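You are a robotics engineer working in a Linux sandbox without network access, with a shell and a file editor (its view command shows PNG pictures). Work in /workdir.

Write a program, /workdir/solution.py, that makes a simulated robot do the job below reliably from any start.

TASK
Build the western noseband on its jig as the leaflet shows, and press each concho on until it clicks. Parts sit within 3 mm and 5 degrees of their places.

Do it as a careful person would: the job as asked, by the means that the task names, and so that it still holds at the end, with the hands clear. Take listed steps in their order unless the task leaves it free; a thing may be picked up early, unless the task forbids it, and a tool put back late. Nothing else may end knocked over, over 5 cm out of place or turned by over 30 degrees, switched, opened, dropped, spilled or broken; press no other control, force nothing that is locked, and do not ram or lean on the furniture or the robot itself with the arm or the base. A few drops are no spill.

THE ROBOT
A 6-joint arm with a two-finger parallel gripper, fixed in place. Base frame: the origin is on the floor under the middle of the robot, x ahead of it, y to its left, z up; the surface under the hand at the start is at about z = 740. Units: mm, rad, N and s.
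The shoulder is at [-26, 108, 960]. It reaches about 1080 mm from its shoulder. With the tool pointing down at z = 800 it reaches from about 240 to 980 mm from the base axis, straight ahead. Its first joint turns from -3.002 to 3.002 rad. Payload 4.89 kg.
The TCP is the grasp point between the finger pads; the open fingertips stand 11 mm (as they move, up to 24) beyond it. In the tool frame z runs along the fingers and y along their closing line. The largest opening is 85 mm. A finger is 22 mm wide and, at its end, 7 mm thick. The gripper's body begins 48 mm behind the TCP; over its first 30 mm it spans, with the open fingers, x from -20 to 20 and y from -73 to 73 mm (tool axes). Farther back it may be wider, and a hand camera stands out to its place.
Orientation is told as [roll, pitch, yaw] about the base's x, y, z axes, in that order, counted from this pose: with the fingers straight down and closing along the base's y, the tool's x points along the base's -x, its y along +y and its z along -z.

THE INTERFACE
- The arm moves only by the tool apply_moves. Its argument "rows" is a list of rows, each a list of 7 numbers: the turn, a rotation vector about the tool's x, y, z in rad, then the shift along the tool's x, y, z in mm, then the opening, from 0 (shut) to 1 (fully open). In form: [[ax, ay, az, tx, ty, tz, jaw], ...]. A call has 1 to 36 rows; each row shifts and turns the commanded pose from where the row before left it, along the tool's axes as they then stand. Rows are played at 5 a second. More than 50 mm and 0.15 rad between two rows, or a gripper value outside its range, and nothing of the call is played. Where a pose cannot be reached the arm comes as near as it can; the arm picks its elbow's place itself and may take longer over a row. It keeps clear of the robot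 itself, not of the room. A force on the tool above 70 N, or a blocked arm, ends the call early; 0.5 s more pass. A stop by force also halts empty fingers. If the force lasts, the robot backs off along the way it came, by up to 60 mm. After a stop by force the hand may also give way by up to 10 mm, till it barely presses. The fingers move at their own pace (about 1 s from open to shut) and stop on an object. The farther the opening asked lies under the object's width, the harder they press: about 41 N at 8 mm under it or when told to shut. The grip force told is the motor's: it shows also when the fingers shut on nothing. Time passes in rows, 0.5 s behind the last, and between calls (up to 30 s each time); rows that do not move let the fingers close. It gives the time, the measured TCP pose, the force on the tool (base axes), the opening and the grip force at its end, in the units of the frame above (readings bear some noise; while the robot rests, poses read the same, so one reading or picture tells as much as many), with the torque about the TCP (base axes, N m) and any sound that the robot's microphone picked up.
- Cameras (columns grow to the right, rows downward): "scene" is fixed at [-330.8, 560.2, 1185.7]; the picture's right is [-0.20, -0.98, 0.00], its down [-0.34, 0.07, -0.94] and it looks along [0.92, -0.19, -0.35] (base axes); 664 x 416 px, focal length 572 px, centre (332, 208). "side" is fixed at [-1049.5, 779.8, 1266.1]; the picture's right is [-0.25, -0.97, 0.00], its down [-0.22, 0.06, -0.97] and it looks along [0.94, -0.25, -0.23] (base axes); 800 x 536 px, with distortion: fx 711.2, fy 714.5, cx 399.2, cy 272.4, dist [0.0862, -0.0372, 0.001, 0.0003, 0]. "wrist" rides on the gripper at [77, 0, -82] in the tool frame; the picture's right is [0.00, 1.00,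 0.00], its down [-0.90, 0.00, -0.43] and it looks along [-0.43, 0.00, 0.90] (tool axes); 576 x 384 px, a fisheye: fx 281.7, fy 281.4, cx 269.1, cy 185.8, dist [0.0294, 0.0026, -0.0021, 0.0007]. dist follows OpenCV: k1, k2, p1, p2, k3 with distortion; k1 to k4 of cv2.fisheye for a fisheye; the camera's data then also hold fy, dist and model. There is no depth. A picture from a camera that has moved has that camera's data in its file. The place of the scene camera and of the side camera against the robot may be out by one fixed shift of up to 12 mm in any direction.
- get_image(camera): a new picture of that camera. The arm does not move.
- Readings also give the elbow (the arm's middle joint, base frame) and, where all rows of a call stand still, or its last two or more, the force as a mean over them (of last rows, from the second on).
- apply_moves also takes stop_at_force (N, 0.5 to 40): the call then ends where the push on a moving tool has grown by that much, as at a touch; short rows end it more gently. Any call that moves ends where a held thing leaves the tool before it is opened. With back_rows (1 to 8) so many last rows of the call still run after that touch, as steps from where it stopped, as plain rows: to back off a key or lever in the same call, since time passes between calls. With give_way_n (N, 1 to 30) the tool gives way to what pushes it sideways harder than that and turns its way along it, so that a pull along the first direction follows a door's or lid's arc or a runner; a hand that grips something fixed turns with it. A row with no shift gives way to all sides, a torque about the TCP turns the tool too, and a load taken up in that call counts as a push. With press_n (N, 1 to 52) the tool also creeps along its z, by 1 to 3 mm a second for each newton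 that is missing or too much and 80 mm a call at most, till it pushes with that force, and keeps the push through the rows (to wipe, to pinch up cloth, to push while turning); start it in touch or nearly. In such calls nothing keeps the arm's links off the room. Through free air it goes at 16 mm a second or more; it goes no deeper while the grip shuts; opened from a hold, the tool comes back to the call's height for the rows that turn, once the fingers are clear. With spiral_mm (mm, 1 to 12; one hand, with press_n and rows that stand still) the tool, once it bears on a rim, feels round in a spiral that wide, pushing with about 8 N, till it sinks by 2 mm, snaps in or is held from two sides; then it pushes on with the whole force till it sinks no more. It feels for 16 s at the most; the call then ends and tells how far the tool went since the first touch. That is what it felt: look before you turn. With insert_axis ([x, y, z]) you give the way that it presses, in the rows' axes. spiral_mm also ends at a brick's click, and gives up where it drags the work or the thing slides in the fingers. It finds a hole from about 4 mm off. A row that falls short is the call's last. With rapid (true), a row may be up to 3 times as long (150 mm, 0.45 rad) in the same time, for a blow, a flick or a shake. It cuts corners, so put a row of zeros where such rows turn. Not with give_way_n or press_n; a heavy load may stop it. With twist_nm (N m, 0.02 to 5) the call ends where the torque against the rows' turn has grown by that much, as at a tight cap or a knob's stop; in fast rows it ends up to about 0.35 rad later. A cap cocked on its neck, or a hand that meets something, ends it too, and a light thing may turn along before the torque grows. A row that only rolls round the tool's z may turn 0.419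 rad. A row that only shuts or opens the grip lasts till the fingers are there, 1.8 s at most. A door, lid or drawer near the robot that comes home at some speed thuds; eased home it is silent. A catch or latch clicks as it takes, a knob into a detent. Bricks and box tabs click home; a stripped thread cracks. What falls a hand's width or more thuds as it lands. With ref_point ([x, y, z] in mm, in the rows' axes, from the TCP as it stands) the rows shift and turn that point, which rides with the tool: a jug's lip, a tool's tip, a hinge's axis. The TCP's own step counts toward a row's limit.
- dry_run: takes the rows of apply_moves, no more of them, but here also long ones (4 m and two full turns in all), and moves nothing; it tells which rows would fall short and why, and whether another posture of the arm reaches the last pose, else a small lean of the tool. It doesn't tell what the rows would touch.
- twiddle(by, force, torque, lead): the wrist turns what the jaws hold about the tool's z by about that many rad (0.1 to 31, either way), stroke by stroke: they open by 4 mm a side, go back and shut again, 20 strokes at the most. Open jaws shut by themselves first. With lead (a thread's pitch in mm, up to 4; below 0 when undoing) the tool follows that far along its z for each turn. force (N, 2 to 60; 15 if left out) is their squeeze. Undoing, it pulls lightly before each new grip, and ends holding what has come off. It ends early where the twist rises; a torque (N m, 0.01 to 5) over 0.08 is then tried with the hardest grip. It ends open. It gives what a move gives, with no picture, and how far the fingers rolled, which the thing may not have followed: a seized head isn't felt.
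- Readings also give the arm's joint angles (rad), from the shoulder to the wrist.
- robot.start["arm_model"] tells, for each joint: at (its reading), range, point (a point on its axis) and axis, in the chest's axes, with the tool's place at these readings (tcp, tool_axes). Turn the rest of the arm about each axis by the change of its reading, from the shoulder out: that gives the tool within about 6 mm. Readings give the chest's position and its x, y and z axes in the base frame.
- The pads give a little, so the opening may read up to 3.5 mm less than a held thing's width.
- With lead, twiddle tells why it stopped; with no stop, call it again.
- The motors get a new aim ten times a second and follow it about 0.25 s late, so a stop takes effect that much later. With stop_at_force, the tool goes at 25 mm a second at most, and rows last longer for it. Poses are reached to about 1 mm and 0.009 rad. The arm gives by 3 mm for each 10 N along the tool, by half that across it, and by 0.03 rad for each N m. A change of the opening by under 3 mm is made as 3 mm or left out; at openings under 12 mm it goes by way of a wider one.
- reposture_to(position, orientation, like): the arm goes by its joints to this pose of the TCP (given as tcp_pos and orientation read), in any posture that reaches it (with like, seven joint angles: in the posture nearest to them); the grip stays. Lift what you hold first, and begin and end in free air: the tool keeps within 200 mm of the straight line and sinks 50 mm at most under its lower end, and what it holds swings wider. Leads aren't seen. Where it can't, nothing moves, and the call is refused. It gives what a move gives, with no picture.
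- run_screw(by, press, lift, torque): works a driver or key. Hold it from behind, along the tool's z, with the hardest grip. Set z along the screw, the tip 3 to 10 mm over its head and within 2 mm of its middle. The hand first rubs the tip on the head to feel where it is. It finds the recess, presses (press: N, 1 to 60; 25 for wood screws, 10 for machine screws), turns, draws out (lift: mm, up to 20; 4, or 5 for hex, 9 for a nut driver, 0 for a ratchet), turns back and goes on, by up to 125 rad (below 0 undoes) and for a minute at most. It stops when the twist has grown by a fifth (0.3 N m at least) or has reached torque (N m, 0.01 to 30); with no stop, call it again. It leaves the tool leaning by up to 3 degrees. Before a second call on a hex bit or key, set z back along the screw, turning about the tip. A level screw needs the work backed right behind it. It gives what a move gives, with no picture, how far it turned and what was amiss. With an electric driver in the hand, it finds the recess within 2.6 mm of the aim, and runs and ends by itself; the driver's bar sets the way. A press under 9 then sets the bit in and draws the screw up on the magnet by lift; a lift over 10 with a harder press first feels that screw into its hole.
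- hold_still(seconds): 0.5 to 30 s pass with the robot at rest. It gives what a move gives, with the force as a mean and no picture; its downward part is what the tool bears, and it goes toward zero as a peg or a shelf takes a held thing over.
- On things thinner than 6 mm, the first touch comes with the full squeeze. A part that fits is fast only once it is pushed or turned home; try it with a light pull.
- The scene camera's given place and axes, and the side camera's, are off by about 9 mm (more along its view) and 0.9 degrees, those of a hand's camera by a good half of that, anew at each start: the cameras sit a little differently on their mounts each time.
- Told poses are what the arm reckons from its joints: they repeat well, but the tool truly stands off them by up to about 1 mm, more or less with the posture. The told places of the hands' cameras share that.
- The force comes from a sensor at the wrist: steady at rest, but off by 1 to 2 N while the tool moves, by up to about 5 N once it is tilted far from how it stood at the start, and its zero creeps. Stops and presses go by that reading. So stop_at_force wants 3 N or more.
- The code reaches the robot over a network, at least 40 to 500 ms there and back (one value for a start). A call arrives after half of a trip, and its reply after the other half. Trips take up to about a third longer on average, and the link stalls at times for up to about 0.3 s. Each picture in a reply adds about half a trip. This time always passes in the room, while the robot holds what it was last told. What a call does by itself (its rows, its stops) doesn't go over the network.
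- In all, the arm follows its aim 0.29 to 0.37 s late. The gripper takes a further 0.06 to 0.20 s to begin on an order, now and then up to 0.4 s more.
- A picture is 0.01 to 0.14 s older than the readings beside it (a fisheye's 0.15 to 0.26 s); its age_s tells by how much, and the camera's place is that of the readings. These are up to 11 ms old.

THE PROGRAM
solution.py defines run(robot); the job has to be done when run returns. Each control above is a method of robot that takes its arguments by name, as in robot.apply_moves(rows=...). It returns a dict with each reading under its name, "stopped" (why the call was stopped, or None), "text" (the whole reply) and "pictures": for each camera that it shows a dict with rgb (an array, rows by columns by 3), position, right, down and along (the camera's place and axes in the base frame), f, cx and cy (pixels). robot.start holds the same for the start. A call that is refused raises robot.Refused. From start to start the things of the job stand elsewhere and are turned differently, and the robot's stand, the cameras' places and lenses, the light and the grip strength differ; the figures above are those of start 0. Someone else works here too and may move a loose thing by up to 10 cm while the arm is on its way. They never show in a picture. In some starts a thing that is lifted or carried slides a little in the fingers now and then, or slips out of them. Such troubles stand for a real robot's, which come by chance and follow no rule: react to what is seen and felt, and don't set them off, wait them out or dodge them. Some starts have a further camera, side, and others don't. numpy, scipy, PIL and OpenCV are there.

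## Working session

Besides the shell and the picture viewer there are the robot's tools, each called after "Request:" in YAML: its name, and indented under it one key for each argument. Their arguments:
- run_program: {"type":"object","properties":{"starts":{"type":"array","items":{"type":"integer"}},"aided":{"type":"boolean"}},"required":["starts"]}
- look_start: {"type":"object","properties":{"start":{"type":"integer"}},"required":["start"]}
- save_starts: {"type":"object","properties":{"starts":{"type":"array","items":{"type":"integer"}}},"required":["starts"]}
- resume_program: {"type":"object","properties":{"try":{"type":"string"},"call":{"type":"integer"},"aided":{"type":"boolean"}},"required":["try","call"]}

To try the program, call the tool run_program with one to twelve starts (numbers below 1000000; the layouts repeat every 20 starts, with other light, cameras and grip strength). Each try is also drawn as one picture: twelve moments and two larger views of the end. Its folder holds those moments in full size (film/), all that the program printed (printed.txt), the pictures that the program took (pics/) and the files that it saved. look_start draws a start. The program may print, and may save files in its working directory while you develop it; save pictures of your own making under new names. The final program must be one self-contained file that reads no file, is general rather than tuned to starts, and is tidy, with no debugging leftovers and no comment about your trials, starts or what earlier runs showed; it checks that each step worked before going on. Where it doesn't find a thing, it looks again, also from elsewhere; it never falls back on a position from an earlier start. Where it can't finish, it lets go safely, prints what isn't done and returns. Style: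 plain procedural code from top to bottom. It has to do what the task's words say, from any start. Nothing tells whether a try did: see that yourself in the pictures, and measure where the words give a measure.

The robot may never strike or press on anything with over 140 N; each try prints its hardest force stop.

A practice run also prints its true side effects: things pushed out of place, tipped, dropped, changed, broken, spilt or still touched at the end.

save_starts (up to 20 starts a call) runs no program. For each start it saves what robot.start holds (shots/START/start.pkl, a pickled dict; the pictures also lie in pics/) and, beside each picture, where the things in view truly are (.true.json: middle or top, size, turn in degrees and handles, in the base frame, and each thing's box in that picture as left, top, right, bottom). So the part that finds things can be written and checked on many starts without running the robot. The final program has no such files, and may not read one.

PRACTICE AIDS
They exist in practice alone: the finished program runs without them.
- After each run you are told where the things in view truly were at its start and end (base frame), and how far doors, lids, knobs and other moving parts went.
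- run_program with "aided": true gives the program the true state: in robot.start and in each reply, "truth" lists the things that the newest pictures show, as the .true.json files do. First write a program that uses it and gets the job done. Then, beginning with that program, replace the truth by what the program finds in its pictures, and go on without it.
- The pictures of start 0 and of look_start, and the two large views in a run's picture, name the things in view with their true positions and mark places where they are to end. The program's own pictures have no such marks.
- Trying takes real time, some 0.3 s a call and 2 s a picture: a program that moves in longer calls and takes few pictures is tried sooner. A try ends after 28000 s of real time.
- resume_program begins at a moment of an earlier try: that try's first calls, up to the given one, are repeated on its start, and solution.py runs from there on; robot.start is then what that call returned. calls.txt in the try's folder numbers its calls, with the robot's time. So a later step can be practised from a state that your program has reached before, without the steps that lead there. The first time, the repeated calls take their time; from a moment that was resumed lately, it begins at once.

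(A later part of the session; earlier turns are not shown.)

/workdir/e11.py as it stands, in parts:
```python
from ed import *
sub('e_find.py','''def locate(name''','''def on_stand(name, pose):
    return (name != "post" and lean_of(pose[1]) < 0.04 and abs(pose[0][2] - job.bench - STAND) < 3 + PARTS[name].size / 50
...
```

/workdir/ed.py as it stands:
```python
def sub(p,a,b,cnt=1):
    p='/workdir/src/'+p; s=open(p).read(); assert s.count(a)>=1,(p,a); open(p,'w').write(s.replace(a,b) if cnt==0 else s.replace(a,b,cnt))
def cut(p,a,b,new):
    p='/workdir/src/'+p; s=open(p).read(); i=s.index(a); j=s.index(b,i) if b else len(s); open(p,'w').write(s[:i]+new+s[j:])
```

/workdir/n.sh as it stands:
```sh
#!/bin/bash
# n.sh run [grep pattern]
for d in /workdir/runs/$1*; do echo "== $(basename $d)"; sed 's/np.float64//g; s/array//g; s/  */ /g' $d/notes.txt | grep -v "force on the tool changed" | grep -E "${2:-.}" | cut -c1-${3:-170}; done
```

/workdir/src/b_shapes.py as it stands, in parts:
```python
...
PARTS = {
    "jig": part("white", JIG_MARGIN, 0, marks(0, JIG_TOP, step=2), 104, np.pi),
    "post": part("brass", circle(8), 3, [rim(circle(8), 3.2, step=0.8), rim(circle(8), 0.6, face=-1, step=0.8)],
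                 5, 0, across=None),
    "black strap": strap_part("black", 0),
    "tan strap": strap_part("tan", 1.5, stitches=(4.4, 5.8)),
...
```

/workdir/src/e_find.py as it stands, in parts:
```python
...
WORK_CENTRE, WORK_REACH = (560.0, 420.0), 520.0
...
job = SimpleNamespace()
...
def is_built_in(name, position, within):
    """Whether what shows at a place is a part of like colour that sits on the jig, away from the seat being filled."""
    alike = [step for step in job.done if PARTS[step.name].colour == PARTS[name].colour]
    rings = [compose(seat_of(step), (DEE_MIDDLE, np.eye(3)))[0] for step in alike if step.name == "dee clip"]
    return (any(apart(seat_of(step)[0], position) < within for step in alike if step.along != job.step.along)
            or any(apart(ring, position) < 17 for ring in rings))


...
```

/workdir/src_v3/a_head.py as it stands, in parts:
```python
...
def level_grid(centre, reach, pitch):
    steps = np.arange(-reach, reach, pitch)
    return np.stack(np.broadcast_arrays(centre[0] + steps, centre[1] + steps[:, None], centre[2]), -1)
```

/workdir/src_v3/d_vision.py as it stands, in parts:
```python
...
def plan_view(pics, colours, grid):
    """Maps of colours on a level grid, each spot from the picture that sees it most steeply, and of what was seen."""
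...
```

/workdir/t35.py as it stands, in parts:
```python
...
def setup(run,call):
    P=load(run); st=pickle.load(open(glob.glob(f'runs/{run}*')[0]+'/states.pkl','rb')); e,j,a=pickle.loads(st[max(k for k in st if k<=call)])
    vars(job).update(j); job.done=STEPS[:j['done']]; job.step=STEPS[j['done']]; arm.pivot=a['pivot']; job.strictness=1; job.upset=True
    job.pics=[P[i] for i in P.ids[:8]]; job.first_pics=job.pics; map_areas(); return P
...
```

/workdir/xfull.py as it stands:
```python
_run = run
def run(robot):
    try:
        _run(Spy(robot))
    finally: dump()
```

```bash
cd /workdir; python3 steps.py 045 | cut -c1-200; ./n.sh 045_start167 "." 170 | sed -n '/black rosette., along=60/,$p' | grep -vE "felt|jig \[|MISHAP" | head -24
```

```text
== 045_start164
32 post 76 : z9L110 g UP z9 g DROP@-101,39 z0 g !slipped z-0 g z17
108 post 38 : z9 g DROP@-44,125 z-0 g z17
146 post 40 : z9 g DROP@5,-2 z0 g z17
186 post 49 : z7L111 g UP z10 g z17
235 post 46 : x z9 g DROP@110,18 z-0 g z17
281 black strap 55 : z19 g DROP@-57,18 z28L13 g z21
457 dee clip 27 : z19 g DROP@114,0 z27
484 natural rosette 54 : z17 g DROP@33,150 z0 !in z1 g z30
622 silver concho 68 : z17 g DROP@-63,-20 z5L26 !in z5L18 g z33
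690 silver concho 67 : z17 g DROP@24,-55 z9 !in z9 g z34 z33
757 brass concho 58 : z17 g DROP@-120,-44 x z16 g z34 z33
815 brass concho 199 : x x x x x x z8L180 !in x z8L180 !in x z8L180 g UP z16L180 g UP z20L99 g UP z9 g DROP@-29,239 z8 g z34 z33
== 045_start167
32 post 47 : z10L110 g UP z-0 g z17
79 post 40 : z-0 g DROP@-236,-109 z10 g z17
119 post 39 : z9 g DROP@1,6 z20 g z16
158 post 85 : z9L110 g UP z0 g DROP@61,4 z20 g z19L15 g z17
263 black strap 54 : z19 g !slipped z19 g z21
370 black rosette 39 : z17 g DROP@-59,0 z17 g z27
409 black rosette 127 : x x x x x x x x x z30 x x z30 z27 x z30 z27 x
== 045_start168
80 post 47 : z10L110 g UP z10 g z18
214 tan strap 69 : z21 g DROP@39,-208 z20L10 g z17L9 g z26
283 diamond 75 : z19 g DROP@-5,-124 z22 g !missed z22 g z29 g z28
358 black rosette 47 : x z18 g DROP@-56,21 z1 g z27
405 black rosette 62 : x x x x x x x x x z18 g z27
542 red rosette 44 : z18 g DROP@-53,-43 z1 g z31
586 red rosette 44 : z18 g DROP@51,62 z1 g z31
630 star concho 55 : z18 g DROP@0,0 z30L19 g z35 z34
714 silver concho 54 : z17 g DROP@62,0 z22L12 g z35 z34
768 brass concho 114 : z17 g DROP@-112,0 z29L48 !in z28L48 !in z28L48 g UP z9 g z35 z34
882 brass concho 50 : z17 g DROP@7,-133 z9 g z35 z34
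== 045_start169
55 post 62 : z9 g DROP@-60,5 z20L28 g UP z-0 g z17
140 post 39 : z8 g DROP@62,5 z20 g z17
199 black strap 170 : z18 g DROP@-6,-60 z15L23 g !slipped z1 !in z0 g !missed z1 !in z1 !in z1 g z1 g z20
400 diamond 39 : z18 g DROP@1,0 z34L16 g z28
439 black rosette 38 : z17 g DROP@107,-13 z5L12 g z27
477 black rosette 61 : x z17 g DROP@-310,-2 z9 !in z9 g z26
615 red rosette 41 : z18 g DROP@-60,0 z34L20 g z30
746 silver concho 77 : z16 g DROP@84,-33 x x z13L83 x x z17 g z34 z33
823 silver concho 229 : x x x x x x x x x x x x x x x z8L180 g !slipped z7L180 g UP x g !slipped z-0 g DROP@59,0 z31L21 g !missed z31L20 g z34 g z35 z33
1066 brass concho 37 : z16 g DROP@-112,-1 z34 z33
1117 brass concho 72 : z16 g DROP@195,-67 z16L44 g UP z-0 g z34 z33
[317] stray? 0.55 Step(name='black rosette', along=60, height=6)
[317] ---- Step(name='tan strap', along=0, height=3)
[317] candidates tan strap [(0.77, 954, 263), (0.26, 710, 938)]
[321] examine tan strap (([948.89, 264.47, 758.81]), (135.0), (0.0)) 0.64 1.00
[327] gripped tan strap [947.78 264.56 771.19] o[0.003, -0.071, -0.789] F[0.8, -0.2, 1.5] w70.8/18.4 [947.52 264.6 771.06] None
[334] in hand 0 [ 0.13 -0.14 -1.37] [ 0.14 0.12 -0.02] [0.63 0.63 0.64]
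[339] down [ 0.05 -0.34 -3.89]
[345] examine tan strap (([673.68, 420.39, 762.76]), (-45.1), (0.0)) 0.61 1.00
[345] seated? [ 0.06 -1.25 -0.4 ] -0.14 0.00
[347] stray? 0 None
[347] ---- Step(name='diamond', along=0, height=6)
[347] candidates diamond [(0.89, 886, 203)]
[351] examine diamond (([888.1 , 203.01, 758.04]), (135.3), (0.0)) 0.70 1.00
[355] gripped diamond [888.05 203.02 777.32] o[-0.001, -0.002, 1.674] F[0.4, -0.2, 0.7] w44.3/17.9 [888.17 203.17 777.03] None
[359] in hand 0 [ 1.04 -0.05 -0.38] [-0.07 -0.86 1.19] [0.81 0.85 0.85]
[364] down [ 0.15 0.14 -2.09]
[370] examine diamond (([674.44, 420.33, 767.94]), (-44.9), (0.0)) 0.70 1.00
[370] seated? [ 0.52 -0.68 1.78] 0.05 0.00
[370] ---- Step(name='black rosette', along=-60, height=6)
[370] candidates black rosette [(0.75, 817, 271), (0.74, 390, 698), (0.65, 591, 617), (0.64, 442, 770), (0.41, 463, 750), (0.4, 474, 705), (0.39, 570, 640), (0.38, 736, 2
[374] examine black rosette (([818.84, 272.69, 757.08]), (14.9), (0.0)) 0.76 1.00
[379] gripped black rosette [819.17 272.4 778.05] o[-0.005, -0.002, 0.437] F[0.7, 0.4, -0.1] w41.2/21.5 [818.67 272.5 777.36] None
[382] DROP black rosette [632.47 462.9 806.75] [-59.27 -0.23 46.59]
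[382] PRINT black rosette: dropped on purpose
```

```bash
cd /workdir && python3 - <<'E'
from ed import *
sub('e_find.py','''    """Whether what shows at a place is a part of like colour that sits on the jig, away from the seat being filled."""
    alike = [step for step in job.done if PARTS[step.name].colour == PARTS[name].colour]
''','''    """Whether what shows at a place is a small part of like colour that sits on the jig, away from the seat being filled."""
    alike = [step for step in job.done if PARTS[step.name].colour == PARTS[name].colour and "strap" not in step.name]
''')
E
./build.sh xfull.py
```

```text
built
```

Request:
run_program:
  starts: [171,172,173,174,175,176,177,178,179]

```text
start 171: the program ran to its end; ended at 1059 s after 600 calls; force stops 0; side effects: none; picture: runs/046_start171/film.png
truly, at the start (base frame, mm): noseband jig middle [605.0, 350.0, 750.0], turned -45.0 degrees; rivet post middle [212.0, 467.0, 750.0], turned -65.0 degrees; rivet post middle [257.0, 427.0, 752.0], turned -115.0 degrees; rivet post middle [312.0, 473.0, 759.0], turned -9.0 degrees; rivet post middle [191.0, 515.0, 759.0], turned 115.0 degrees; rivet post middle [290.0, 396.0, 750.0], turned -171.0 degrees; black backing strap middle [448.0, 624.0, 760.0], turned -45.0 degrees; tan stitched strap middle [870.0, 164.0, 760.0], turned -45.0 degrees; turquoise diamond middle [809.0, 103.0, 759.0], turned -45.0 degrees; black rosette middle [322.0, 629.0, 759.0], turned -45.0 degrees; black rosette middle [740.0, 173.0, 759.0], turned -45.0 degrees; red rosette middle [387.0, 564.0, 759.0], turned -45.0 degrees; red rosette middle [878.0, 34.0, 759.0], turned -45.0 degrees; natural rosette middle [452.0, 499.0, 759.0], turned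 -45.0 degrees; dee clip middle [295.0, 545.0, 761.0], turned -45.0 degrees; dee clip middle [373.0, 467.0, 761.0], turned -45.0 degrees
truly, at the end (base frame, mm): noseband jig middle [605.0, 350.0, 750.0], turned -45.0 degrees; rivet post middle [563.0, 392.0, 767.0], turned -98.0 degrees; rivet post middle [605.0, 350.0, 767.0], turned 119.0 degrees; rivet post middle [647.0, 307.0, 767.0], turned -43.0 degrees; rivet post middle [526.0, 430.0, 767.0], turned 80.0 degrees; rivet post middle [684.0, 271.0, 767.0], turned 151.0 degrees; black backing strap middle [605.0, 350.0, 762.0], turned -45.0 degrees; tan stitched strap middle [605.0, 350.0, 765.0], turned -45.0 degrees; turquoise diamond middle [605.0, 349.0, 768.0], turned 133.0 degrees; black rosette middle [647.0, 307.0, 768.0], turned -144.0 degrees; black rosette middle [563.0, 392.0, 768.0], turned -84.0 degrees; red rosette middle [563.0, 392.0, 771.0], turned -144.0 degrees; red rosette middle [647.0, 308.0, 771.0], turned -84.0 degrees; natural rosette middle [605.0, 350.0, 771.0], turned -144.0 degrees; dee clip middle [694.0, 260.0, 770.0], turned -45.0 degrees; dee clip middle [515.0, 440.0, 770.0], turned 135.0 degrees
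The noseband is complete.

start 172: the program ran to its end; ended at 1026 s after 615 calls; force stops 0; side effects: none; picture: runs/046_start172/film.png
truly, at the start (base frame, mm): noseband jig middle [553.0, 499.0, 750.0], turned -125.0 degrees; rivet post middle [139.0, 673.0, 745.0], turned -49.0 degrees; rivet post middle [219.0, 638.0, 759.0], turned 51.0 degrees; rivet post middle [373.0, 588.0, 759.0], turned -161.0 degrees; rivet post middle [218.0, 709.0, 759.0], turned -53.0 degrees; rivet post middle [234.0, 580.0, 745.0], turned -165.0 degrees; black backing strap middle [412.0, 801.0, 760.0], turned -45.0 degrees; tan stitched strap middle [841.0, 337.0, 760.0], turned -47.0 degrees; turquoise diamond middle [777.0, 279.0, 759.0], turned -47.0 degrees; black rosette middle [286.0, 805.0, 759.0], turned -45.0 degrees; black rosette middle [711.0, 351.0, 759.0], turned -47.0 degrees; red rosette middle [351.0, 740.0, 759.0], turned -45.0 degrees; red rosette middle [844.0, 207.0, 759.0], turned -47.0 degrees; natural rosette middle [416.0, 675.0, 759.0], turned -45.0 degrees; dee clip middle [260.0, 722.0, 761.0], turned -45.0 degrees; dee clip middle [337.0, 644.0, 761.0], turned -45.0 degrees
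truly, at the end (base frame, mm): noseband jig middle [553.0, 499.0, 750.0], turned -125.0 degrees; rivet post middle [618.0, 591.0, 767.0], turned -136.0 degrees; rivet post middle [553.0, 500.0, 767.0], turned 21.0 degrees; rivet post middle [489.0, 408.0, 767.0], turned 180.0 degrees; rivet post middle [588.0, 549.0, 767.0], turned -83.0 degrees; rivet post middle [519.0, 450.0, 767.0], turned -47.0 degrees; black backing strap middle [553.0, 499.0, 762.0], turned -125.0 degrees; tan stitched strap middle [553.0, 500.0, 765.0], turned -125.0 degrees; turquoise diamond middle [554.0, 500.0, 768.0], turned -126.0 degrees; black rosette middle [519.0, 451.0, 768.0], turned -44.0 degrees; black rosette middle [588.0, 549.0, 768.0], turned -26.0 degrees; red rosette middle [519.0, 450.0, 771.0], turned -44.0 degrees; red rosette middle [588.0, 548.0, 771.0], turned -26.0 degrees; natural rosette middle [554.0, 499.0, 771.0], turned -44.0 degrees; dee clip middle [480.0, 395.0, 770.0], turned -124.0 degrees; dee clip middle [627.0, 603.0, 770.0], turned 55.0 degrees
The noseband is complete.

start 173: the program ran to its end; ended at 980 s after 587 calls; force stops 0; side effects: none; picture: runs/046_start173/film.png
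truly, at the start (base frame, mm): noseband jig middle [543.0, 371.0, 750.0], turned -133.0 degrees; rivet post middle [161.0, 617.0, 759.0], turned 104.0 degrees; rivet post middle [233.0, 477.0, 759.0], turned -115.0 degrees; rivet post middle [166.0, 509.0, 745.0], turned 124.0 degrees; rivet post middle [141.0, 539.0, 750.0], turned -178.0 degrees; rivet post middle [194.0, 578.0, 759.0], turned -91.0 degrees; black backing strap middle [377.0, 695.0, 760.0], turned -45.0 degrees; tan stitched strap middle [778.0, 258.0, 760.0], turned -47.0 degrees; turquoise diamond middle [715.0, 199.0, 759.0], turned -47.0 degrees; black rosette middle [251.0, 699.0, 759.0], turned -45.0 degrees; black rosette middle [648.0, 270.0, 759.0], turned -47.0 degrees; red rosette middle [316.0, 634.0, 759.0], turned -45.0 degrees; red rosette middle [782.0, 127.0, 759.0], turned -47.0 degrees; natural rosette middle [381.0, 569.0, 759.0], turned -45.0 degrees; dee clip middle [224.0, 616.0, 761.0], turned -45.0 degrees; dee clip middle [302.0, 538.0, 761.0], turned -45.0 degrees
truly, at the end (base frame, mm): noseband jig middle [543.0, 371.0, 750.0], turned -133.0 degrees; rivet post middle [585.0, 415.0, 767.0], turned 62.0 degrees; rivet post middle [467.0, 288.0, 767.0], turned -150.0 degrees; rivet post middle [544.0, 371.0, 767.0], turned 58.0 degrees; rivet post middle [620.0, 453.0, 767.0], turned 138.0 degrees; rivet post middle [503.0, 327.0, 767.0], turned -132.0 degrees; black backing strap middle [544.0, 370.0, 762.0], turned -133.0 degrees; tan stitched strap middle [544.0, 370.0, 765.0], turned -133.0 degrees; turquoise diamond middle [544.0, 371.0, 768.0], turned -133.0 degrees; black rosette middle [503.0, 327.0, 768.0], turned -72.0 degrees; black rosette middle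 [584.0, 415.0, 768.0], turned -34.0 degrees; red rosette middle [585.0, 415.0, 771.0], turned -53.0 degrees; red rosette middle [502.0, 327.0, 771.0], turned 8.0 degrees; natural rosette middle [544.0, 371.0, 771.0], turned -52.0 degrees; dee clip middle [456.0, 278.0, 770.0], turned -135.0 degrees; dee clip middle [630.0, 464.0, 770.0], turned 48.0 degrees
The noseband is complete.

start 174: the program ran to its end; ended at 1511 s after 749 calls; force stops 0; side effects: none; picture: runs/046_start174/film.png
truly, at the start (base frame, mm): noseband jig middle [569.0, 456.0, 750.0], turned -45.0 degrees; rivet post middle [202.0, 694.0, 759.0], turned 152.0 degrees; rivet post middle [185.0, 619.0, 759.0], turned -9.0 degrees; rivet post middle [284.0, 598.0, 759.0], turned -106.0 degrees; rivet post middle [213.0, 538.0, 750.0], turned -33.0 degrees; rivet post middle [327.0, 513.0, 759.0], turned -157.0 degrees; black backing strap middle [412.0, 730.0, 760.0], turned -45.0 degrees; tan stitched strap middle [859.0, 266.0, 760.0], turned -47.0 degrees; turquoise diamond middle [795.0, 208.0, 759.0], turned -47.0 degrees; black rosette middle [286.0, 735.0, 759.0], turned -45.0 degrees; black rosette middle [729.0, 280.0, 759.0], turned -47.0 degrees; red rosette middle [351.0, 670.0, 759.0], turned -45.0 degrees; red rosette middle [862.0, 135.0, 759.0], turned -47.0 degrees; natural rosette middle [416.0, 605.0, 759.0], turned -45.0 degrees; dee clip middle [260.0, 651.0, 761.0], turned -45.0 degrees; dee clip middle [337.0, 573.0, 761.0], turned -45.0 degrees
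truly, at the end (base frame, mm): noseband jig middle [570.0, 456.0, 750.0], turned -45.0 degrees; rivet post middle [527.0, 499.0, 767.0], turned 124.0 degrees; rivet post middle [490.0, 536.0, 767.0], turned -34.0 degrees; rivet post middle [613.0, 414.0, 767.0], turned -124.0 degrees; rivet post middle [570.0, 456.0, 767.0], turned -56.0 degrees; rivet post middle [649.0, 377.0, 767.0], turned -169.0 degrees; black backing strap middle [570.0, 456.0, 762.0], turned -45.0 degrees; tan stitched strap middle [570.0, 456.0, 765.0], turned -45.0 degrees; turquoise diamond middle [570.0, 457.0, 768.0], turned 135.0 degrees; black rosette middle [612.0, 414.0, 768.0], turned -143.0 degrees; black rosette middle [526.0, 499.0, 768.0], turned 50.0 degrees; red rosette middle [526.0, 499.0, 771.0], turned -65.0 degrees; red rosette middle [612.0, 414.0, 771.0], turned -83.0 degrees; natural rosette middle [570.0, 457.0, 771.0], turned -146.0 degrees; dee clip middle [480.0, 547.0, 770.0], turned 134.0 degrees; dee clip middle [661.0, 367.0, 770.0], turned -43.0 degrees
red rosette: the part slipped out of the fingers
dee clip: the fingers missed the part
dee clip: something is in the way of the fingers
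The noseband is complete.

start 175: the program ran to its end; ended at 1122 s after 582 calls; force stops 0; side effects: none; picture: runs/046_start175/film.png
truly, at the start (base frame, mm): noseband jig middle [564.0, 404.0, 750.0], turned -135.0 degrees; rivet post middle [153.0, 711.0, 759.0], turned 115.0 degrees; rivet post middle [95.0, 659.0, 752.0], turned -43.0 degrees; rivet post middle [245.0, 566.0, 759.0], turned -125.0 degrees; rivet post middle [336.0, 535.0, 759.0], turned 127.0 degrees; rivet post middle [247.0, 629.0, 759.0], turned 26.0 degrees; black backing strap middle [377.0, 766.0, 760.0], turned -45.0 degrees; tan stitched strap middle [806.0, 307.0, 760.0], turned -45.0 degrees; turquoise diamond middle [746.0, 246.0, 759.0], turned -45.0 degrees; black rosette middle [251.0, 770.0, 759.0], turned -45.0 degrees; black rosette middle [676.0, 315.0, 759.0], turned -45.0 degrees; red rosette middle [316.0, 705.0, 759.0], turned -45.0 degrees; red rosette middle [815.0, 177.0, 759.0], turned -45.0 degrees; natural rosette middle [381.0, 640.0, 759.0], turned -45.0 degrees; dee clip middle [224.0, 686.0, 761.0], turned -45.0 degrees; dee clip middle [302.0, 609.0, 761.0], turned -45.0 degrees
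truly, at the end (base frame, mm): noseband jig middle [564.0, 404.0, 750.0], turned -135.0 degrees; rivet post middle [607.0, 446.0, 767.0], turned 72.0 degrees; rivet post middle [644.0, 483.0, 767.0], turned -144.0 degrees; rivet post middle [522.0, 362.0, 767.0], turned -158.0 degrees; rivet post middle [484.0, 325.0, 767.0], turned 101.0 degrees; rivet post middle [564.0, 404.0, 767.0], turned -10.0 degrees; black backing strap middle [564.0, 404.0, 762.0], turned 45.0 degrees; tan stitched strap middle [564.0, 404.0, 765.0], turned 45.0 degrees; turquoise diamond middle [564.0, 404.0, 768.0], turned 44.0 degrees; black rosette middle [522.0, 361.0, 768.0], turned -96.0 degrees; black rosette middle [607.0, 446.0, 768.0], turned -37.0 degrees; red rosette middle [522.0, 362.0, 771.0], turned -73.0 degrees; red rosette middle [607.0, 446.0, 771.0], turned 6.0 degrees; natural rosette middle [564.0, 404.0, 771.0], turned -54.0 degrees; dee clip middle [654.0, 493.0, 770.0], turned 46.0 degrees; dee clip middle [473.0, 315.0, 770.0], turned -136.0 degrees
The noseband is complete.

start 176: the program ran to its end; ended at 1224 s after 701 calls; force stops 0; side effects: none; picture: runs/046_start176/film.png
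truly, at the start (base frame, mm): noseband jig middle [675.0, 491.0, 750.0], turned -45.0 degrees; rivet post middle [273.0, 608.0, 745.0], turned -49.0 degrees; rivet post middle [304.0, 714.0, 759.0], turned -111.0 degrees; rivet post middle [417.0, 482.0, 750.0], turned 129.0 degrees; rivet post middle [319.0, 648.0, 759.0], turned -15.0 degrees; rivet post middle [346.0, 598.0, 759.0], turned -55.0 degrees; black backing strap middle [518.0, 766.0, 760.0], turned -45.0 degrees; tan stitched strap middle [950.0, 310.0, 760.0], turned -46.0 degrees; turquoise diamond middle [888.0, 250.0, 759.0], turned -46.0 degrees; black rosette middle [392.0, 770.0, 759.0], turned -45.0 degrees; black rosette middle [820.0, 321.0, 759.0], turned -46.0 degrees; red rosette middle [458.0, 705.0, 759.0], turned -45.0 degrees; red rosette middle [956.0, 179.0, 759.0], turned -46.0 degrees; natural rosette middle [523.0, 640.0, 759.0], turned -45.0 degrees; dee clip middle [366.0, 686.0, 761.0], turned -45.0 degrees; dee clip middle [443.0, 609.0, 761.0], turned -45.0 degrees
truly, at the end (base frame, mm): noseband jig middle [675.0, 491.0, 750.0], turned -45.0 degrees; rivet post middle [633.0, 534.0, 767.0], turned -141.0 degrees; rivet post middle [596.0, 571.0, 767.0], turned -136.0 degrees; rivet post middle [755.0, 413.0, 767.0], turned 105.0 degrees; rivet post middle [675.0, 492.0, 767.0], turned -44.0 degrees; rivet post middle [718.0, 449.0, 767.0], turned -84.0 degrees; black backing strap middle [675.0, 492.0, 762.0], turned -45.0 degrees; tan stitched strap middle [675.0, 491.0, 765.0], turned -45.0 degrees; turquoise diamond middle [676.0, 492.0, 768.0], turned -45.0 degrees; black rosette middle [718.0, 449.0, 768.0], turned -144.0 degrees; black rosette middle [633.0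, 534.0, 768.0], turned -126.0 degrees; red rosette middle [633.0, 534.0, 771.0], turned -164.0 degrees; red rosette middle [718.0, 449.0, 771.0], turned -104.0 degrees; natural rosette middle [675.0, 492.0, 771.0], turned -125.0 degrees; dee clip middle [765.0, 402.0, 770.0], turned -45.0 degrees; dee clip middle [585.0, 582.0, 770.0], turned 136.0 degrees
diamond: the part slipped out of the fingers
diamond: the fingers missed the part
diamond: something is in the way of the fingers
dee clip: the part slipped out of the fingers
The noseband is complete.

start 177: the program ran to its end; ended at 1059 s after 649 calls; force stops 0; side effects: none; picture: runs/046_start177/film.png
truly, at the start (base frame, mm): noseband jig middle [499.0, 527.0, 750.0], turned -45.0 degrees; rivet post middle [139.0, 698.0, 759.0], turned 66.0 degrees; rivet post middle [139.0, 642.0, 759.0], turned -121.0 degrees; rivet post middle [89.0, 687.0, 759.0], turned -13.0 degrees; rivet post middle [221.0, 627.0, 759.0], turned 145.0 degrees; rivet post middle [162.0, 593.0, 750.0], turned -29.0 degrees; black backing strap middle [342.0, 801.0, 760.0], turned -45.0 degrees; tan stitched strap middle [779.0, 334.0, 760.0], turned -47.0 degrees; turquoise diamond middle [717.0, 275.0, 759.0], turned -47.0 degrees; black rosette middle [216.0, 805.0, 759.0], turned -45.0 degrees; black rosette middle [650.0, 346.0, 759.0], turned -47.0 degrees; red rosette middle [281.0, 740.0, 759.0], turned -45.0 degrees; red rosette middle [784.0, 203.0, 759.0], turned -47.0 degrees; natural rosette middle [346.0, 675.0, 759.0], turned -45.0 degrees; dee clip middle [189.0, 722.0, 761.0], turned -45.0 degrees; dee clip middle [267.0, 644.0, 761.0], turned -45.0 degrees
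truly, at the end (base frame, mm): noseband jig middle [461.0, 479.0, 750.0], turned -45.0 degrees; rivet post middle [418.0, 522.0, 767.0], turned 38.0 degrees; rivet post middle [461.0, 479.0, 767.0], turned -154.0 degrees; rivet post middle [382.0, 559.0, 767.0], turned -38.0 degrees; rivet post middle [540.0, 399.0, 767.0], turned 109.0 degrees; rivet post middle [504.0, 436.0, 767.0], turned -64.0 degrees; black backing strap middle [461.0, 479.0, 762.0], turned -45.0 degrees; tan stitched strap middle [461.0, 479.0, 765.0], turned -45.0 degrees; turquoise diamond middle [461.0, 479.0, 768.0], turned -46.0 degrees; black rosette middle [504.0, 436.0, 768.0], turned 174.0 degrees; black rosette middle [419.0, 522.0, 768.0], turned 56.0 degrees; red rosette middle [504.0, 436.0, 771.0], turned -165.0 degrees; red rosette middle [418.0, 522.0, 771.0], turned 56.0 degrees; natural rosette middle [461.0, 479.0, 771.0], turned 36.0 degrees; dee clip middle [550.0, 388.0, 770.0], turned -45.0 degrees; dee clip middle [371.0, 569.0, 770.0], turned 136.0 degrees
dee clip: the jig was moved
star concho: the part slipped out of the fingers
The noseband is complete.

start 178: the program ran to its end; ended at 587 s after 293 calls; force stops 0; side effects: nb post4 on the floor; picture: runs/046_start178/film.png
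truly, at the start (base frame, mm): noseband jig middle [605.0, 421.0, 750.0], turned -45.0 degrees; rivet post middle [167.0, 590.0, 750.0], turned 27.0 degrees; rivet post middle [366.0, 439.0, 759.0], turned 159.0 degrees; rivet post middle [326.0, 532.0, 759.0], turned -122.0 degrees; rivet post middle [216.0, 522.0, 745.0], turned 142.0 degrees; rivet post middle [357.0, 477.0, 759.0], turned 118.0 degrees; black backing strap middle [448.0, 695.0, 760.0], turned -45.0 degrees; tan stitched strap middle [879.0, 264.0, 760.0], turned -45.0 degrees; turquoise diamond middle [818.0, 203.0, 759.0], turned -45.0 degrees; black rosette middle [322.0, 699.0, 759.0], turned -45.0 degrees; black rosette middle [749.0, 272.0, 759.0], turned -45.0 degrees; red rosette middle [387.0, 634.0, 759.0], turned -45.0 degrees; red rosette middle [887.0, 134.0, 759.0], turned -45.0 degrees; natural rosette middle [452.0, 569.0, 759.0], turned -45.0 degrees; dee clip middle [295.0, 616.0, 761.0], turned -45.0 degrees; dee clip middle [373.0, 538.0, 761.0], turned -45.0 degrees
truly, at the end (base frame, mm): noseband jig middle [605.0, 421.0, 750.0], turned -45.0 degrees; rivet post middle [526.0, 500.0, 767.0], turned -15.0 degrees; rivet post middle [562.0, 464.0, 767.0], turned 147.0 degrees; rivet post middle [605.0, 421.0, 767.0], turned -148.0 degrees; rivet post middle [281.0, 407.0, 10.0], turned -176.0 degrees; rivet post middle [648.0, 378.0, 767.0], turned 92.0 degrees; black backing strap middle [448.0, 695.0, 760.0], turned -45.0 degrees; tan stitched strap middle [879.0, 264.0, 760.0], turned -45.0 degrees; turquoise diamond middle [818.0, 203.0, 759.0], turned -45.0 degrees; black rosette middle [322.0, 699.0, 759.0], turned -45.0 degrees; black rosette middle [749.0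, 272.0, 759.0], turned -45.0 degrees; red rosette middle [387.0, 634.0, 759.0], turned -45.0 degrees; red rosette middle [887.0, 134.0, 759.0], turned -45.0 degrees; natural rosette middle [452.0, 569.0, 759.0], turned -45.0 degrees; dee clip middle [295.0, 616.0, 761.0], turned -45.0 degrees; dee clip middle [373.0, 538.0, 761.0], turned -45.0 degrees
post: the part slipped out of the fingers
post: the part slipped out of the fingers
Stopped: no post was found. Not done: post, black strap, tan strap, diamond, black rosette, black rosette, dee clip, dee clip, natural rosette, red rosette, red rosette, star concho, silver concho, silver concho, brass concho, brass concho

start 179: the program ran to its end; ended at 1433 s after 686 calls; force stops 0; side effects: none; picture: runs/046_start179/film.png
truly, at the start (base frame, mm): noseband jig middle [605.0, 421.0, 750.0], turned -45.0 degrees; rivet post middle [308.0, 553.0, 759.0], turned -140.0 degrees; rivet post middle [248.0, 547.0, 759.0], turned 41.0 degrees; rivet post middle [179.0, 580.0, 750.0], turned -31.0 degrees; rivet post middle [313.0, 462.0, 759.0], turned -152.0 degrees; rivet post middle [349.0, 443.0, 759.0], turned 161.0 degrees; black backing strap middle [448.0, 695.0, 760.0], turned -45.0 degrees; tan stitched strap middle [881.0, 244.0, 760.0], turned -46.0 degrees; turquoise diamond middle [820.0, 184.0, 759.0], turned -46.0 degrees; black rosette middle [322.0, 699.0, 759.0], turned -45.0 degrees; black rosette middle [751.0, 254.0, 759.0], turned -46.0 degrees; red rosette middle [387.0, 634.0, 759.0], turned -45.0 degrees; red rosette middle [888.0, 113.0, 759.0], turned -46.0 degrees; natural rosette middle [452.0, 569.0, 759.0], turned -45.0 degrees; dee clip middle [295.0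, 616.0, 761.0], turned -45.0 degrees; dee clip middle [373.0, 538.0, 761.0], turned -45.0 degrees
truly, at the end (base frame, mm): noseband jig middle [605.0, 421.0, 750.0], turned -45.0 degrees; rivet post middle [605.0, 420.0, 767.0], turned 174.0 degrees; rivet post middle [563.0, 463.0, 767.0], turned 12.0 degrees; rivet post middle [526.0, 500.0, 767.0], turned -53.0 degrees; rivet post middle [648.0, 378.0, 767.0], turned 180.0 degrees; rivet post middle [684.0, 342.0, 767.0], turned 134.0 degrees; black backing strap middle [605.0, 420.0, 762.0], turned -45.0 degrees; tan stitched strap middle [605.0, 421.0, 765.0], turned -45.0 degrees; turquoise diamond middle [606.0, 420.0, 768.0], turned -45.0 degrees; black rosette middle [648.0, 378.0, 768.0], turned -164.0 degrees; black rosette middle [563.0, 463.0, 768.0], turned -127.0 degrees; red rosette middle [563.0, 463.0, 771.0], turned 37.0 degrees; red rosette middle [648.0, 378.0, 771.0], turned -25.0 degrees; natural rosette middle [605.0, 421.0, 771.0], turned -144.0 degrees; dee clip middle [515.0, 511.0, 770.0], turned 136.0 degrees; dee clip middle [695.0, 331.0, 770.0], turned -46.0 degrees
black strap: the part slipped out of the fingers
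black strap: the fingers missed the part
black strap: the fingers missed the part
black strap: the fingers missed the part
diamond: the part slipped out of the fingers
red rosette: the part slipped out of the fingers
red rosette: something is in the way of the fingers
The noseband is complete.
```

```bash
cd /workdir; python3 steps.py 046 | cut -c1-200; ./n.sh 046_start178 "." 190 | sed -n '/post., along=112/,$p' | grep -vE "jig \[" | head -30; ./n.sh 046_start178 "MISHAP|!" 220 | head
```

```text
== 046_start171
87 post 48 : z5L45 g UP z1 g z18
== 046_start172
32 post 45 : z9L110 g UP z10 g z18
125 post 46 : z10L111 g UP z9 g z18
== 046_start173
77 post 47 : z9L111 g UP z10 g z19
== 046_start174
364 red rosette 69 : z17 g z31L5 g !slipped z30 g z31
486 dee clip 102 : x z24L16 g !missed z24L11 !in z23L12 g UP z0 g z27
== 046_start175
32 post 47 : z5L43 g UP z10 g z18
== 046_start176
55 post 48 : z9L110 g UP z1 g z18
239 diamond 101 : z19 g !slipped z17L10 g !missed z12 !in z12 g UP z2 g z29
412 dee clip 47 : z20 g !slipped z20 g z28
== 046_start177
331 dee clip 60 : z18 g !moved J z18 g z27
467 star concho 53 : z17 g !slipped z15L24 g z34 z33
== 046_start178
32 post 38 : z-1 g !slipped z-1 g z17
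70 post 47 : z8L110 g !slipped z9 g z17
161 post 131 : z15L80 z16L22 x z14L11 x x z14L71 z17 z16 z17 x z15L73 z17 z17 z16 z16 z14L44 x x
== 046_start179
145 black strap 107 : z17 g !slipped z19L5 g !missed z19L3 g !missed z19L4 g !missed z19L7 g z20
280 diamond 36 : z17 g !slipped z16L20 g z27
466 red rosette 60 : z16 g !slipped z8 !in z8 g z29
[161] ---- Step(name='post', along=112, height=-3)
[165] examine post (([704.92, 208.06, 755.22]), (0.1), (79.8)) 0.48 0.79
[169] candidates post [(0.92, 697, 210), (0.89, 749, 72)]
[173] examine post (([700.52, 208.79, 755.95]), (0.6), (21.5)) 0.49 0.76
[177] examine post (([751.2 , 73.22, 758.32]), (0.0), (0.0)) 0.39 0.66
[181] examine post (([750.25, 73.01, 753.7 ]), (0.0), (10.9)) 0.44 0.84
[185] examine post (([372.89, 439.77, 757.67]), (0.0), (0.0)) 0.05 0.00
[202] candidates post [(0.98, 749, 70), (0.94, 698, 208), (0.43, 566, 598)]
[206] examine post (([701.98, 209.95, 754.36]), (0.0), (0.0)) 0.41 0.71
[210] examine post (([755.29, 68.69, 754.35]), (-1.0), (71.0)) 0.48 0.82
[227] candidates post [(0.92, 749, 69), (0.89, 700, 206), (0.76, 562, 462), (0.71, 524, 498), (0.56, 605, 420), (0.39, 647, 378)]
[231] examine post (([524.55, 499.34, 756.85]), (0.0), (0.0)) 0.62 1.00
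[235] examine post (([561.96, 462.94, 755.93]), (0.0), (0.0)) 0.60 0.99
[239] examine post (([603.92, 420.51, 756.79]), (0.0), (0.0)) 0.60 0.99
[243] examine post (([700.59, 204.04, 749.17]), (0.0), (0.0)) 0.40 0.63
[247] examine post (([755.27, 68.7 , 754.58]), (-2.3), (73.1)) 0.49 0.82
[264] candidates post [(0.97, 698, 210), (0.88, 750, 68), (0.78, 525, 500), (0.78, 604, 420), (0.63, 647, 378), (0.49, 563, 462), (0.48, 721, 205)]
[268] examine post (([524.75, 499.67, 756.57]), (0.0), (0.0)) 0.62 1.00
[272] examine post (([561.53, 462.85, 756.69]), (0.0), (0.0)) 0.63 1.00
[276] examine post (([604.12, 420.44, 756.37]), (0.0), (0.0)) 0.62 0.99
[280] examine post (([646.6 , 377.77, 756.36]), (0.0), (0.0)) 0.62 0.99
[284] examine post (([700.99, 210.21, 754.35]), (0.9), (43.8)) 0.49 0.78
[288] examine post (([708.79, 212.66, 752.45]), (4.4), (106.8)) 0.40 0.71
[292] examine post (([750.66, 64.59, 749.01]), (0.0), (0.0)) 0.39 0.60
== 046_start178
[42] ! [167.61 594.7 821.52] o[0.004, 0.002, 1.393] F[-0.1, -0.1, -0.5] w0.0/19.6 ['stopped in row 3: the held thing left the tool; the commanded pose is now the measured one']
[42] MISHAP the part slipped out of the fingers
[89] ! [349.5 442.46 812.89] o[0.002, -0.002, -0.201] F[0.1, 0.4, -0.9] w0.0/19.2 ['stopped in row 8: the held thing left the tool; the commanded pose is now the measured one']
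[89] MISHAP the part slipped out of the fingers
[90] ! [349.6 442.36 812.99] o[0.002, -0.004, -0.201] F[0.2, 0.4, -1.0] w18.7/0.0 ['heard: thud, thud']
```

View /workdir/runs/046_start178/film.png

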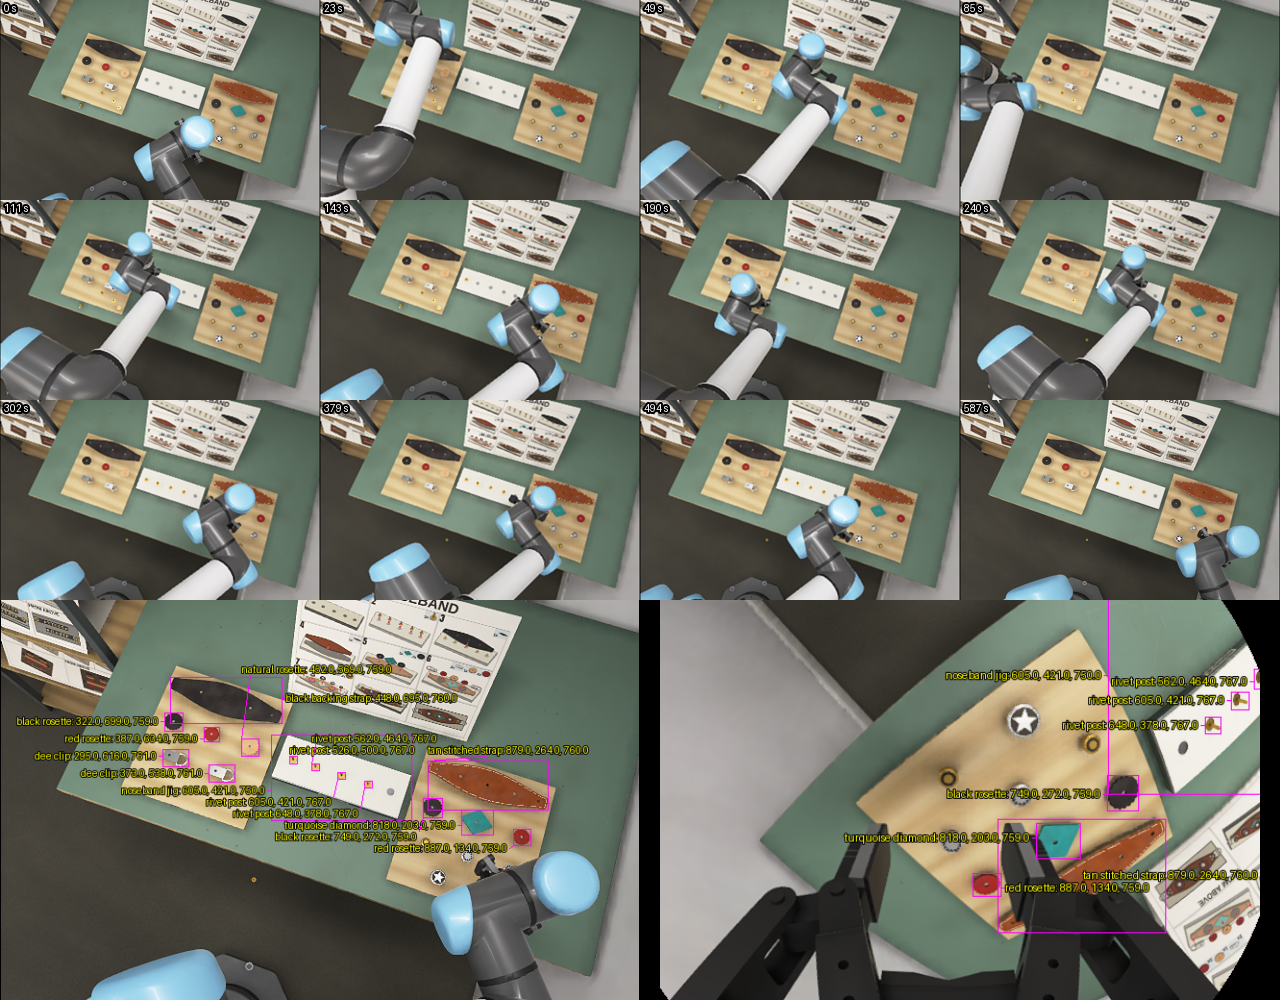

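```bash
cd /workdir && cat > t42.py <<'E'
from t35 import *
import re,os
for d in sorted(glob.glob('runs/04[356]*')):
    run=os.path.basename(d); P=setup(run,40)
    grid = level_grid(np.r_[WORK_CENTRE, job.bench], WORK_REACH + 100, 5.0)
    bench=plan_view(job.pics,("bench",),grid)[0]
    g=grid[cv2.blur(bench,(7,7))>0.8]; s=(g[:,0]+g[:,1])/2**.5
    edge=np.percentile(s,0.3)-10
    T=open(d+'/notes.txt').read()
    spots=[np.array(m.split(),float) for m in re.findall(r'clear spot \[(.*?)\]',T)]
    posts=[np.array(m.split()[:2],float) for m in re.findall(r'gripped post \[(.*?)\]',T)]
    print(run,'edge',round(edge),'jig',round(job.jig[0][:2].sum()/2**.5-edge),'spots',[(round(p[:2].sum()/2**.5-edge),round((p[0]-p[1]-job.jig[0][0]+job.jig[0][1])/2**.5)) for p in spots],'posts',[round(p.sum()/2**.5-edge) for p in posts])
E
python3 t42.py; cat slips.py | head -20
```

```text
043_start161 edge 598 jig 228 spots [(92, -68)] posts [38, 137, 118, 75, 209, 98, 112]
043_start162 edge 596 jig 177 spots [(86, -260), (90, -263), (90, -263)] posts [80, 21, 93, 108, 92, 40]
043_start163 edge 549 jig 172 spots [(33, -569), (107, -354)] posts [76, 38, 17, 37, 99, 120]
043_start165 edge 549 jig 227 spots [(105, -82)] posts [27, 110, 118, 54, 40, 81]
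043_start166 edge 545 jig 230 spots [(102, -71)] posts [85, 122, 21, 46, 31, 119, 105, 105, 76, 71]
043_start170 edge 496 jig 192 spots [(93, -274)] posts [102, 140, 42, 28, 99, 116, 115]
045_start164 edge 496 jig 195 spots [(96, -280), (99, -373), (102, -286), (102, -286)] posts [21, 101, 92, 92, 133, 137, 124, 182, 25, 104, 180, 277]
045_start167 edge 549 jig 226 spots [(110, -76), (110, -76)] posts [19, 115, 38, 83, 79, 218, 15, 114, 196, 236, 99]
045_start168 edge 595 jig 214 spots [(98, -308), (107, -266)] posts [41, 112, 22, 103, 42, 71]
045_start169 edge 545 jig 229 spots [(105, -79), (102, -77), (108, -76)] posts [123, 63, 234, 111, 140, 55, 223, 86]
046_start171 edge 446 jig 228 spots [(123, -8)] posts [57, 39, 30, 129, 113, 44]
046_start172 edge 549 jig 196 spots [(94, -272), (91, -246)] posts [18, 98, 111, 62, 20, 95, 137]
046_start173 edge 446 jig 200 spots [(98, -339)] posts [40, 108, 24, 104, 104, 60]
046_start174 edge 496 jig 229 spots [(106, -85)] posts [77, 142, 41, 133, 90]
046_start175 edge 496 jig 189 spots [(93, -419)] posts [30, 97, 119, 130, 83, 126]
046_start176 edge 598 jig 227 spots [(103, -79), (103, -79)] posts [127, 17, 108, 91, 75, 43]
import glob,re,numpy as np
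n=0
for f in sorted(glob.glob('runs/0[1-9]*/notes.txt')):
    name=None;g=None
    for l in open(f):
        if '----' in l:
            m=re.search(r"name='(.*?)'",l); name=m and m[1]
        m=re.search(r'gripped .*?\[(.*?)\]',l)
        if m: g=np.array(m[1].split(),float); gc=int(re.match(r'\[(\d+)',l)[1])
        m=re.search(r'\[(\d+)\]\s+! \[(.*?)\].*?row (\d+): the held thing left',l)
        if m and g is not None: p=np.array(m[2].split(),float); print(f.split('/')[1][:12],(name or '')[:11],'+%d'%(int(m[1])-gc),'r'+m[3],round(np.linalg.norm((p-g)[:2])),end=' | ')Traceback (most recent call last):
  File "/workdir/t42.py", line 4, in <module>
    run=os.path.basename(d); P=setup(run,40)
                               ~~~~~^^^^^^^^
  File "/workdir/t35.py", line 3, in setup
    P=load(run); st=pickle.load(open(glob.glob(f'runs/{run}*')[0]+'/states.pkl','rb')); e,j,a=pickle.loads(st[max(k for k in st if k<=call)])
                                                                                                              ~~~^^^^^^^^^^^^^^^^^^^^^^^^^^
ValueError: max() iterable argument is empty
```

```bash
cd /workdir && ./n.sh 046_start179 "." 175 | sed -n '/black strap., along/,/tan strap., along/p' | grep -vE "jig \[|candid|seated|check" | head -44; ./n.sh 046_start174 "." 175 | sed -n '/red rosette., along=-60/,/star concho., along/p' | grep -vE "jig \[|candid" | head -64
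```

```text
[145] ---- Step(name='black strap', along=0, height=0)
[147] stray? 0 None
[157] examine black strap (([447.82, 695.71, 757.28]), (135.0), (0.0)) 0.75 1.00
[162] gripped black strap [448.05 696.13 770.13] o[-0.002, -0.002, 2.358] F[0.5, 0.1, 1.0] w74.0/25.4 [447.79 695.77 769.53] None
[165] ! [507.35 525.33 799.33] o[-0.007, -0.002, 2.358] F[-0.3, -0.5, -0.1] w19.2/1.3 ['stopped in row 9: the held thing left the tool; the commanded pose is now the measured 
[165] MISHAP the part slipped out of the fingers
[175] examine black strap (([496.46, 574.11, 759.15]), (132.9), (5.2)) 0.77 1.00
[179] gripped black strap [497.45 576.28 767.76] o[-0.068, -0.052, -0.818] F[1.1, -0.3, 5.0] w66.0/2.0 [496.63 575.23 771.6 ] None
[180] MISHAP the fingers missed the part
[189] examine black strap (([501.02, 573.6 , 759.41]), (137.4), (2.9)) 0.79 1.00
[193] gripped black strap [494.35 579.49 771.09] o[-0.047, -0.03, -0.742] F[-1.4, -4.8, 12.1] w67.2/6.1 [494.47 580.32 771.62] None
[194] MISHAP the fingers missed the part
[203] examine black strap (([505.65, 580.06, 758.87]), (136.2), (4.4)) 0.80 1.00
[211] drag [(12.3), (30.6), (5.8), (26.3), (20.8), (27.8)] 54.57 [41.53 43.31 0. ]
[215] felt 5.97 [-0.6, -0.7, 0.9]
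[217] gripped black strap [448.2 637.33 778.72] o[0.065, 0.04, 2.378] F[-0.6, -1.4, 4.7] w40.8/1.7 [448.25 636.62 773.55] 5.97
[218] MISHAP the fingers missed the part
[227] examine black strap (([503.93, 573.87, 759.06]), (130.0), (7.0)) 0.81 1.00
[230] felt 2.62 [0.6, 0.0, 1.0]
[232] gripped black strap [493.02 588.75 770.63] o[-0.103, -0.065, -0.871] F[-0.9, -1.7, 8.8] w74.0/30.3 [493.41 588.29 770.31] 2.62
[239] in hand 0 [ 0.53 -0.25 -0.85] [0.09 0.44 0.24] [0.83 0.84 0.86]
[242] felt 7.64 [0.5, 0.2, 1.0]
[242] down [-0.26 0.24 -2.64]
[248] examine black strap (([605.1 , 420.88, 759.83]), (-44.9), (0.0)) 0.80 1.00
[250] posts [0. 0. 0. 0. 0.]
[252] stray? 0.55 Step(name='black rosette', along=60, height=6)
[252] ---- Step(name='tan strap', along=0, height=3)
[364] ---- Step(name='red rosette', along=-60, height=9)
[368] examine red rosette (([351.96, 669.39, 757.27]), (15.1), (0.0)) 0.82 1.00
[373] gripped red rosette [351.5 669.4 778.36] o[-0.004, -0.002, 1.136] F[0.5, -0.3, 0.8] w33.1/27.4 [351.73 669.26 778.49] None
[377] in hand 0 [0.26 0.08 0.02] [-0.01 -0.13 -0.09] [0.8 0.81 0.8 ]
[380] felt 7.53 [0.2, -0.5, 1.2]
[380] down [ 0.42 -0.59 -2.53]
[386] examine red rosette (([526.93, 498.1 , 770.88]), (-43.2), (4.8)) 0.76 1.00
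[386] seated? [ 0.01 -0.15 1.52] 1.50 4.84
[392] gripped red rosette [526.51 500.23 792.86] o[-0.033, -0.069, -0.58] F[0.1, 0.4, 8.3] w33.1/32.9 [526.22 499.69 791.44] None
[396] in hand 2 [-0. 0.04 0.71] [-0.81 4.52 6.91] [0.4 0.47 0.73]
[401] felt 11.99 [-9.9, -6.3, 12.1]
[402] felt 12.79 [-6.9, -6.7, 5.4]
[402] down [-0.95 2.98 -7.76]
[403] MISHAP the part slipped out of the fingers
[412] examine red rosette (([527.91, 498.6 , 770.14]), (10.6), (0.0)) 0.67 1.00
[412] seated? [0.36 0.88 0.77] -4.77 0.00
[416] felt 1.53 [-0.3, -0.3, 0.8]
[418] gripped red rosette [528.08 498.65 792.39] o[-0.002, -0.007, 0.712] F[-0.3, -0.6, 5.1] w33.1/26.7 [527.91 498.6 790.77] 1.53
[422] in hand 0 [ 0.08 0.04 -0.03] [-0. -0.08 0.15] [0.78 0.8 0.79]
[427] felt 5.93 [0.5, -0.4, 1.7]
[427] down [ 1.1 -0.08 -0.93]
[433] examine red rosette (([527.44, 497.82, 770.59]), (-43.1), (0.0)) 0.66 1.00
[433] seated? [ 0.51 -0.16 1.23] 1.62 0.00
[433] ---- Step(name='red rosette', along=60, height=9)
[437] examine red rosette (([861.96, 135.51, 757.51]), (13.0), (0.0)) 0.77 1.00
[442] gripped red rosette [862.09 135.92 778.82] o[0.0, 0.002, 0.051] F[0.5, -0.2, -0.1] w33.6/32.4 [861.83 135.55 778.49] None
[446] in hand 0 [ 0.05 0.04 -0.08] [-0.02 -0.15 -0.06] [0.75 0.76 0.77]
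[451] felt 7.24 [0.4, 0.1, 1.1]
[451] down [-0.09 -0.24 -2.24]
[457] examine red rosette (([613.07, 412.89, 770.21]), (-43.3), (0.0)) 0.69 1.00
[457] seated? [ 1.02 -0.26 0.85] 1.40 0.00
[463] check dee clip [0.62] 0.76
[463] seated? [-0.84 -0.7 0.01] -4.20 0.00
[463] check red rosette [0.8] 1.00
[463] seated? [0.58 0.44 0.21] 0.52 0.00
[463] check natural rosette [0.84] 1.00
[463] seated? [0.26 0.23 0.35] 0.04 0.00
[463] check red rosette [0.79] 1.00
[463] seated? [0.94 0.32 0.01] 1.57 0.00
[463] check dee clip [0.29] 0.38
[463] ---- Step(name='dee clip', along=-112, height=6)
[467] examine dee clip (([491.45, 534.61, 767.54]), (131.1), (0.0)) 0.65 0.93
[467] seated? [-1.07 -0.49 1.18] -4.09 0.00
[471] gripped dee clip [490.87 536.47 790.37] o[-0.002, 0.002, 2.284] F[-0.3, 1.2, 8.9] w21.6/32.3 [490.13 536.12 788.97] None
[475] in hand 0 [0.26 0.08 0.32] [ 0. 1.06 -0.73] [0.76 0.76 0.77]
[480] felt 5.85 [1.0, -0.1, 0.6]
[480] down [ 0.67 -0.54 -0.86]
[486] examine dee clip (([491.16, 534.83, 767.45]), (134.3), (0.0)) 0.65 0.89
[486] seated? [-0.71 -0.24 1.09] -0.85 0.00
[486] ---- Step(name='dee clip', along=112, height=6)
[490] examine dee clip (([677.77, 399.22, 757.3 ]), (134.8), (0.0)) 0.29 1.00
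[498] examine dee clip (([666.73, 395.63, 764.4 ]), (-52.2), (15.9)) 0.61 0.99
[502] felt 5.34 [0.1, -0.2, 1.4]
[504] ! [679.69 392.75 791.96] o[-0.267, 0.017, -0.915] F[1.7, 0.4, 2.6] w13.9/0.6 ['stopped in row 1: the held thing left the tool; the commanded pose is now the measured one
[505] gripped dee clip [679.49 392.65 791.76] o[-0.265, 0.017, -0.915] F[3.0, 0.6, 8.1] w13.9/0.4 [677.06 391.6 784.92] 5.34
[506] MISHAP the fingers missed the part
[515] examine dee clip (([667.52, 394.25, 763.73]), (-56.4), (11.3)) 0.65 0.99
[519] felt 6.19 [1.8, 1.2, 1.4]
[520] felt 6.09 [0.8, 0.6, 1.2]
[520] MISHAP something is in the way of the fingers
[529] examine dee clip (([667.27, 394.33, 763.43]), (-56.0), (12.5)) 0.58 0.97
[537] roomy 2.83 13 8.08 56.61
[545] clear spot [421.95 428.24 744.86] 74.34 False
[548] felt 2.54 [-0.1, -0.7, 0.8]
```

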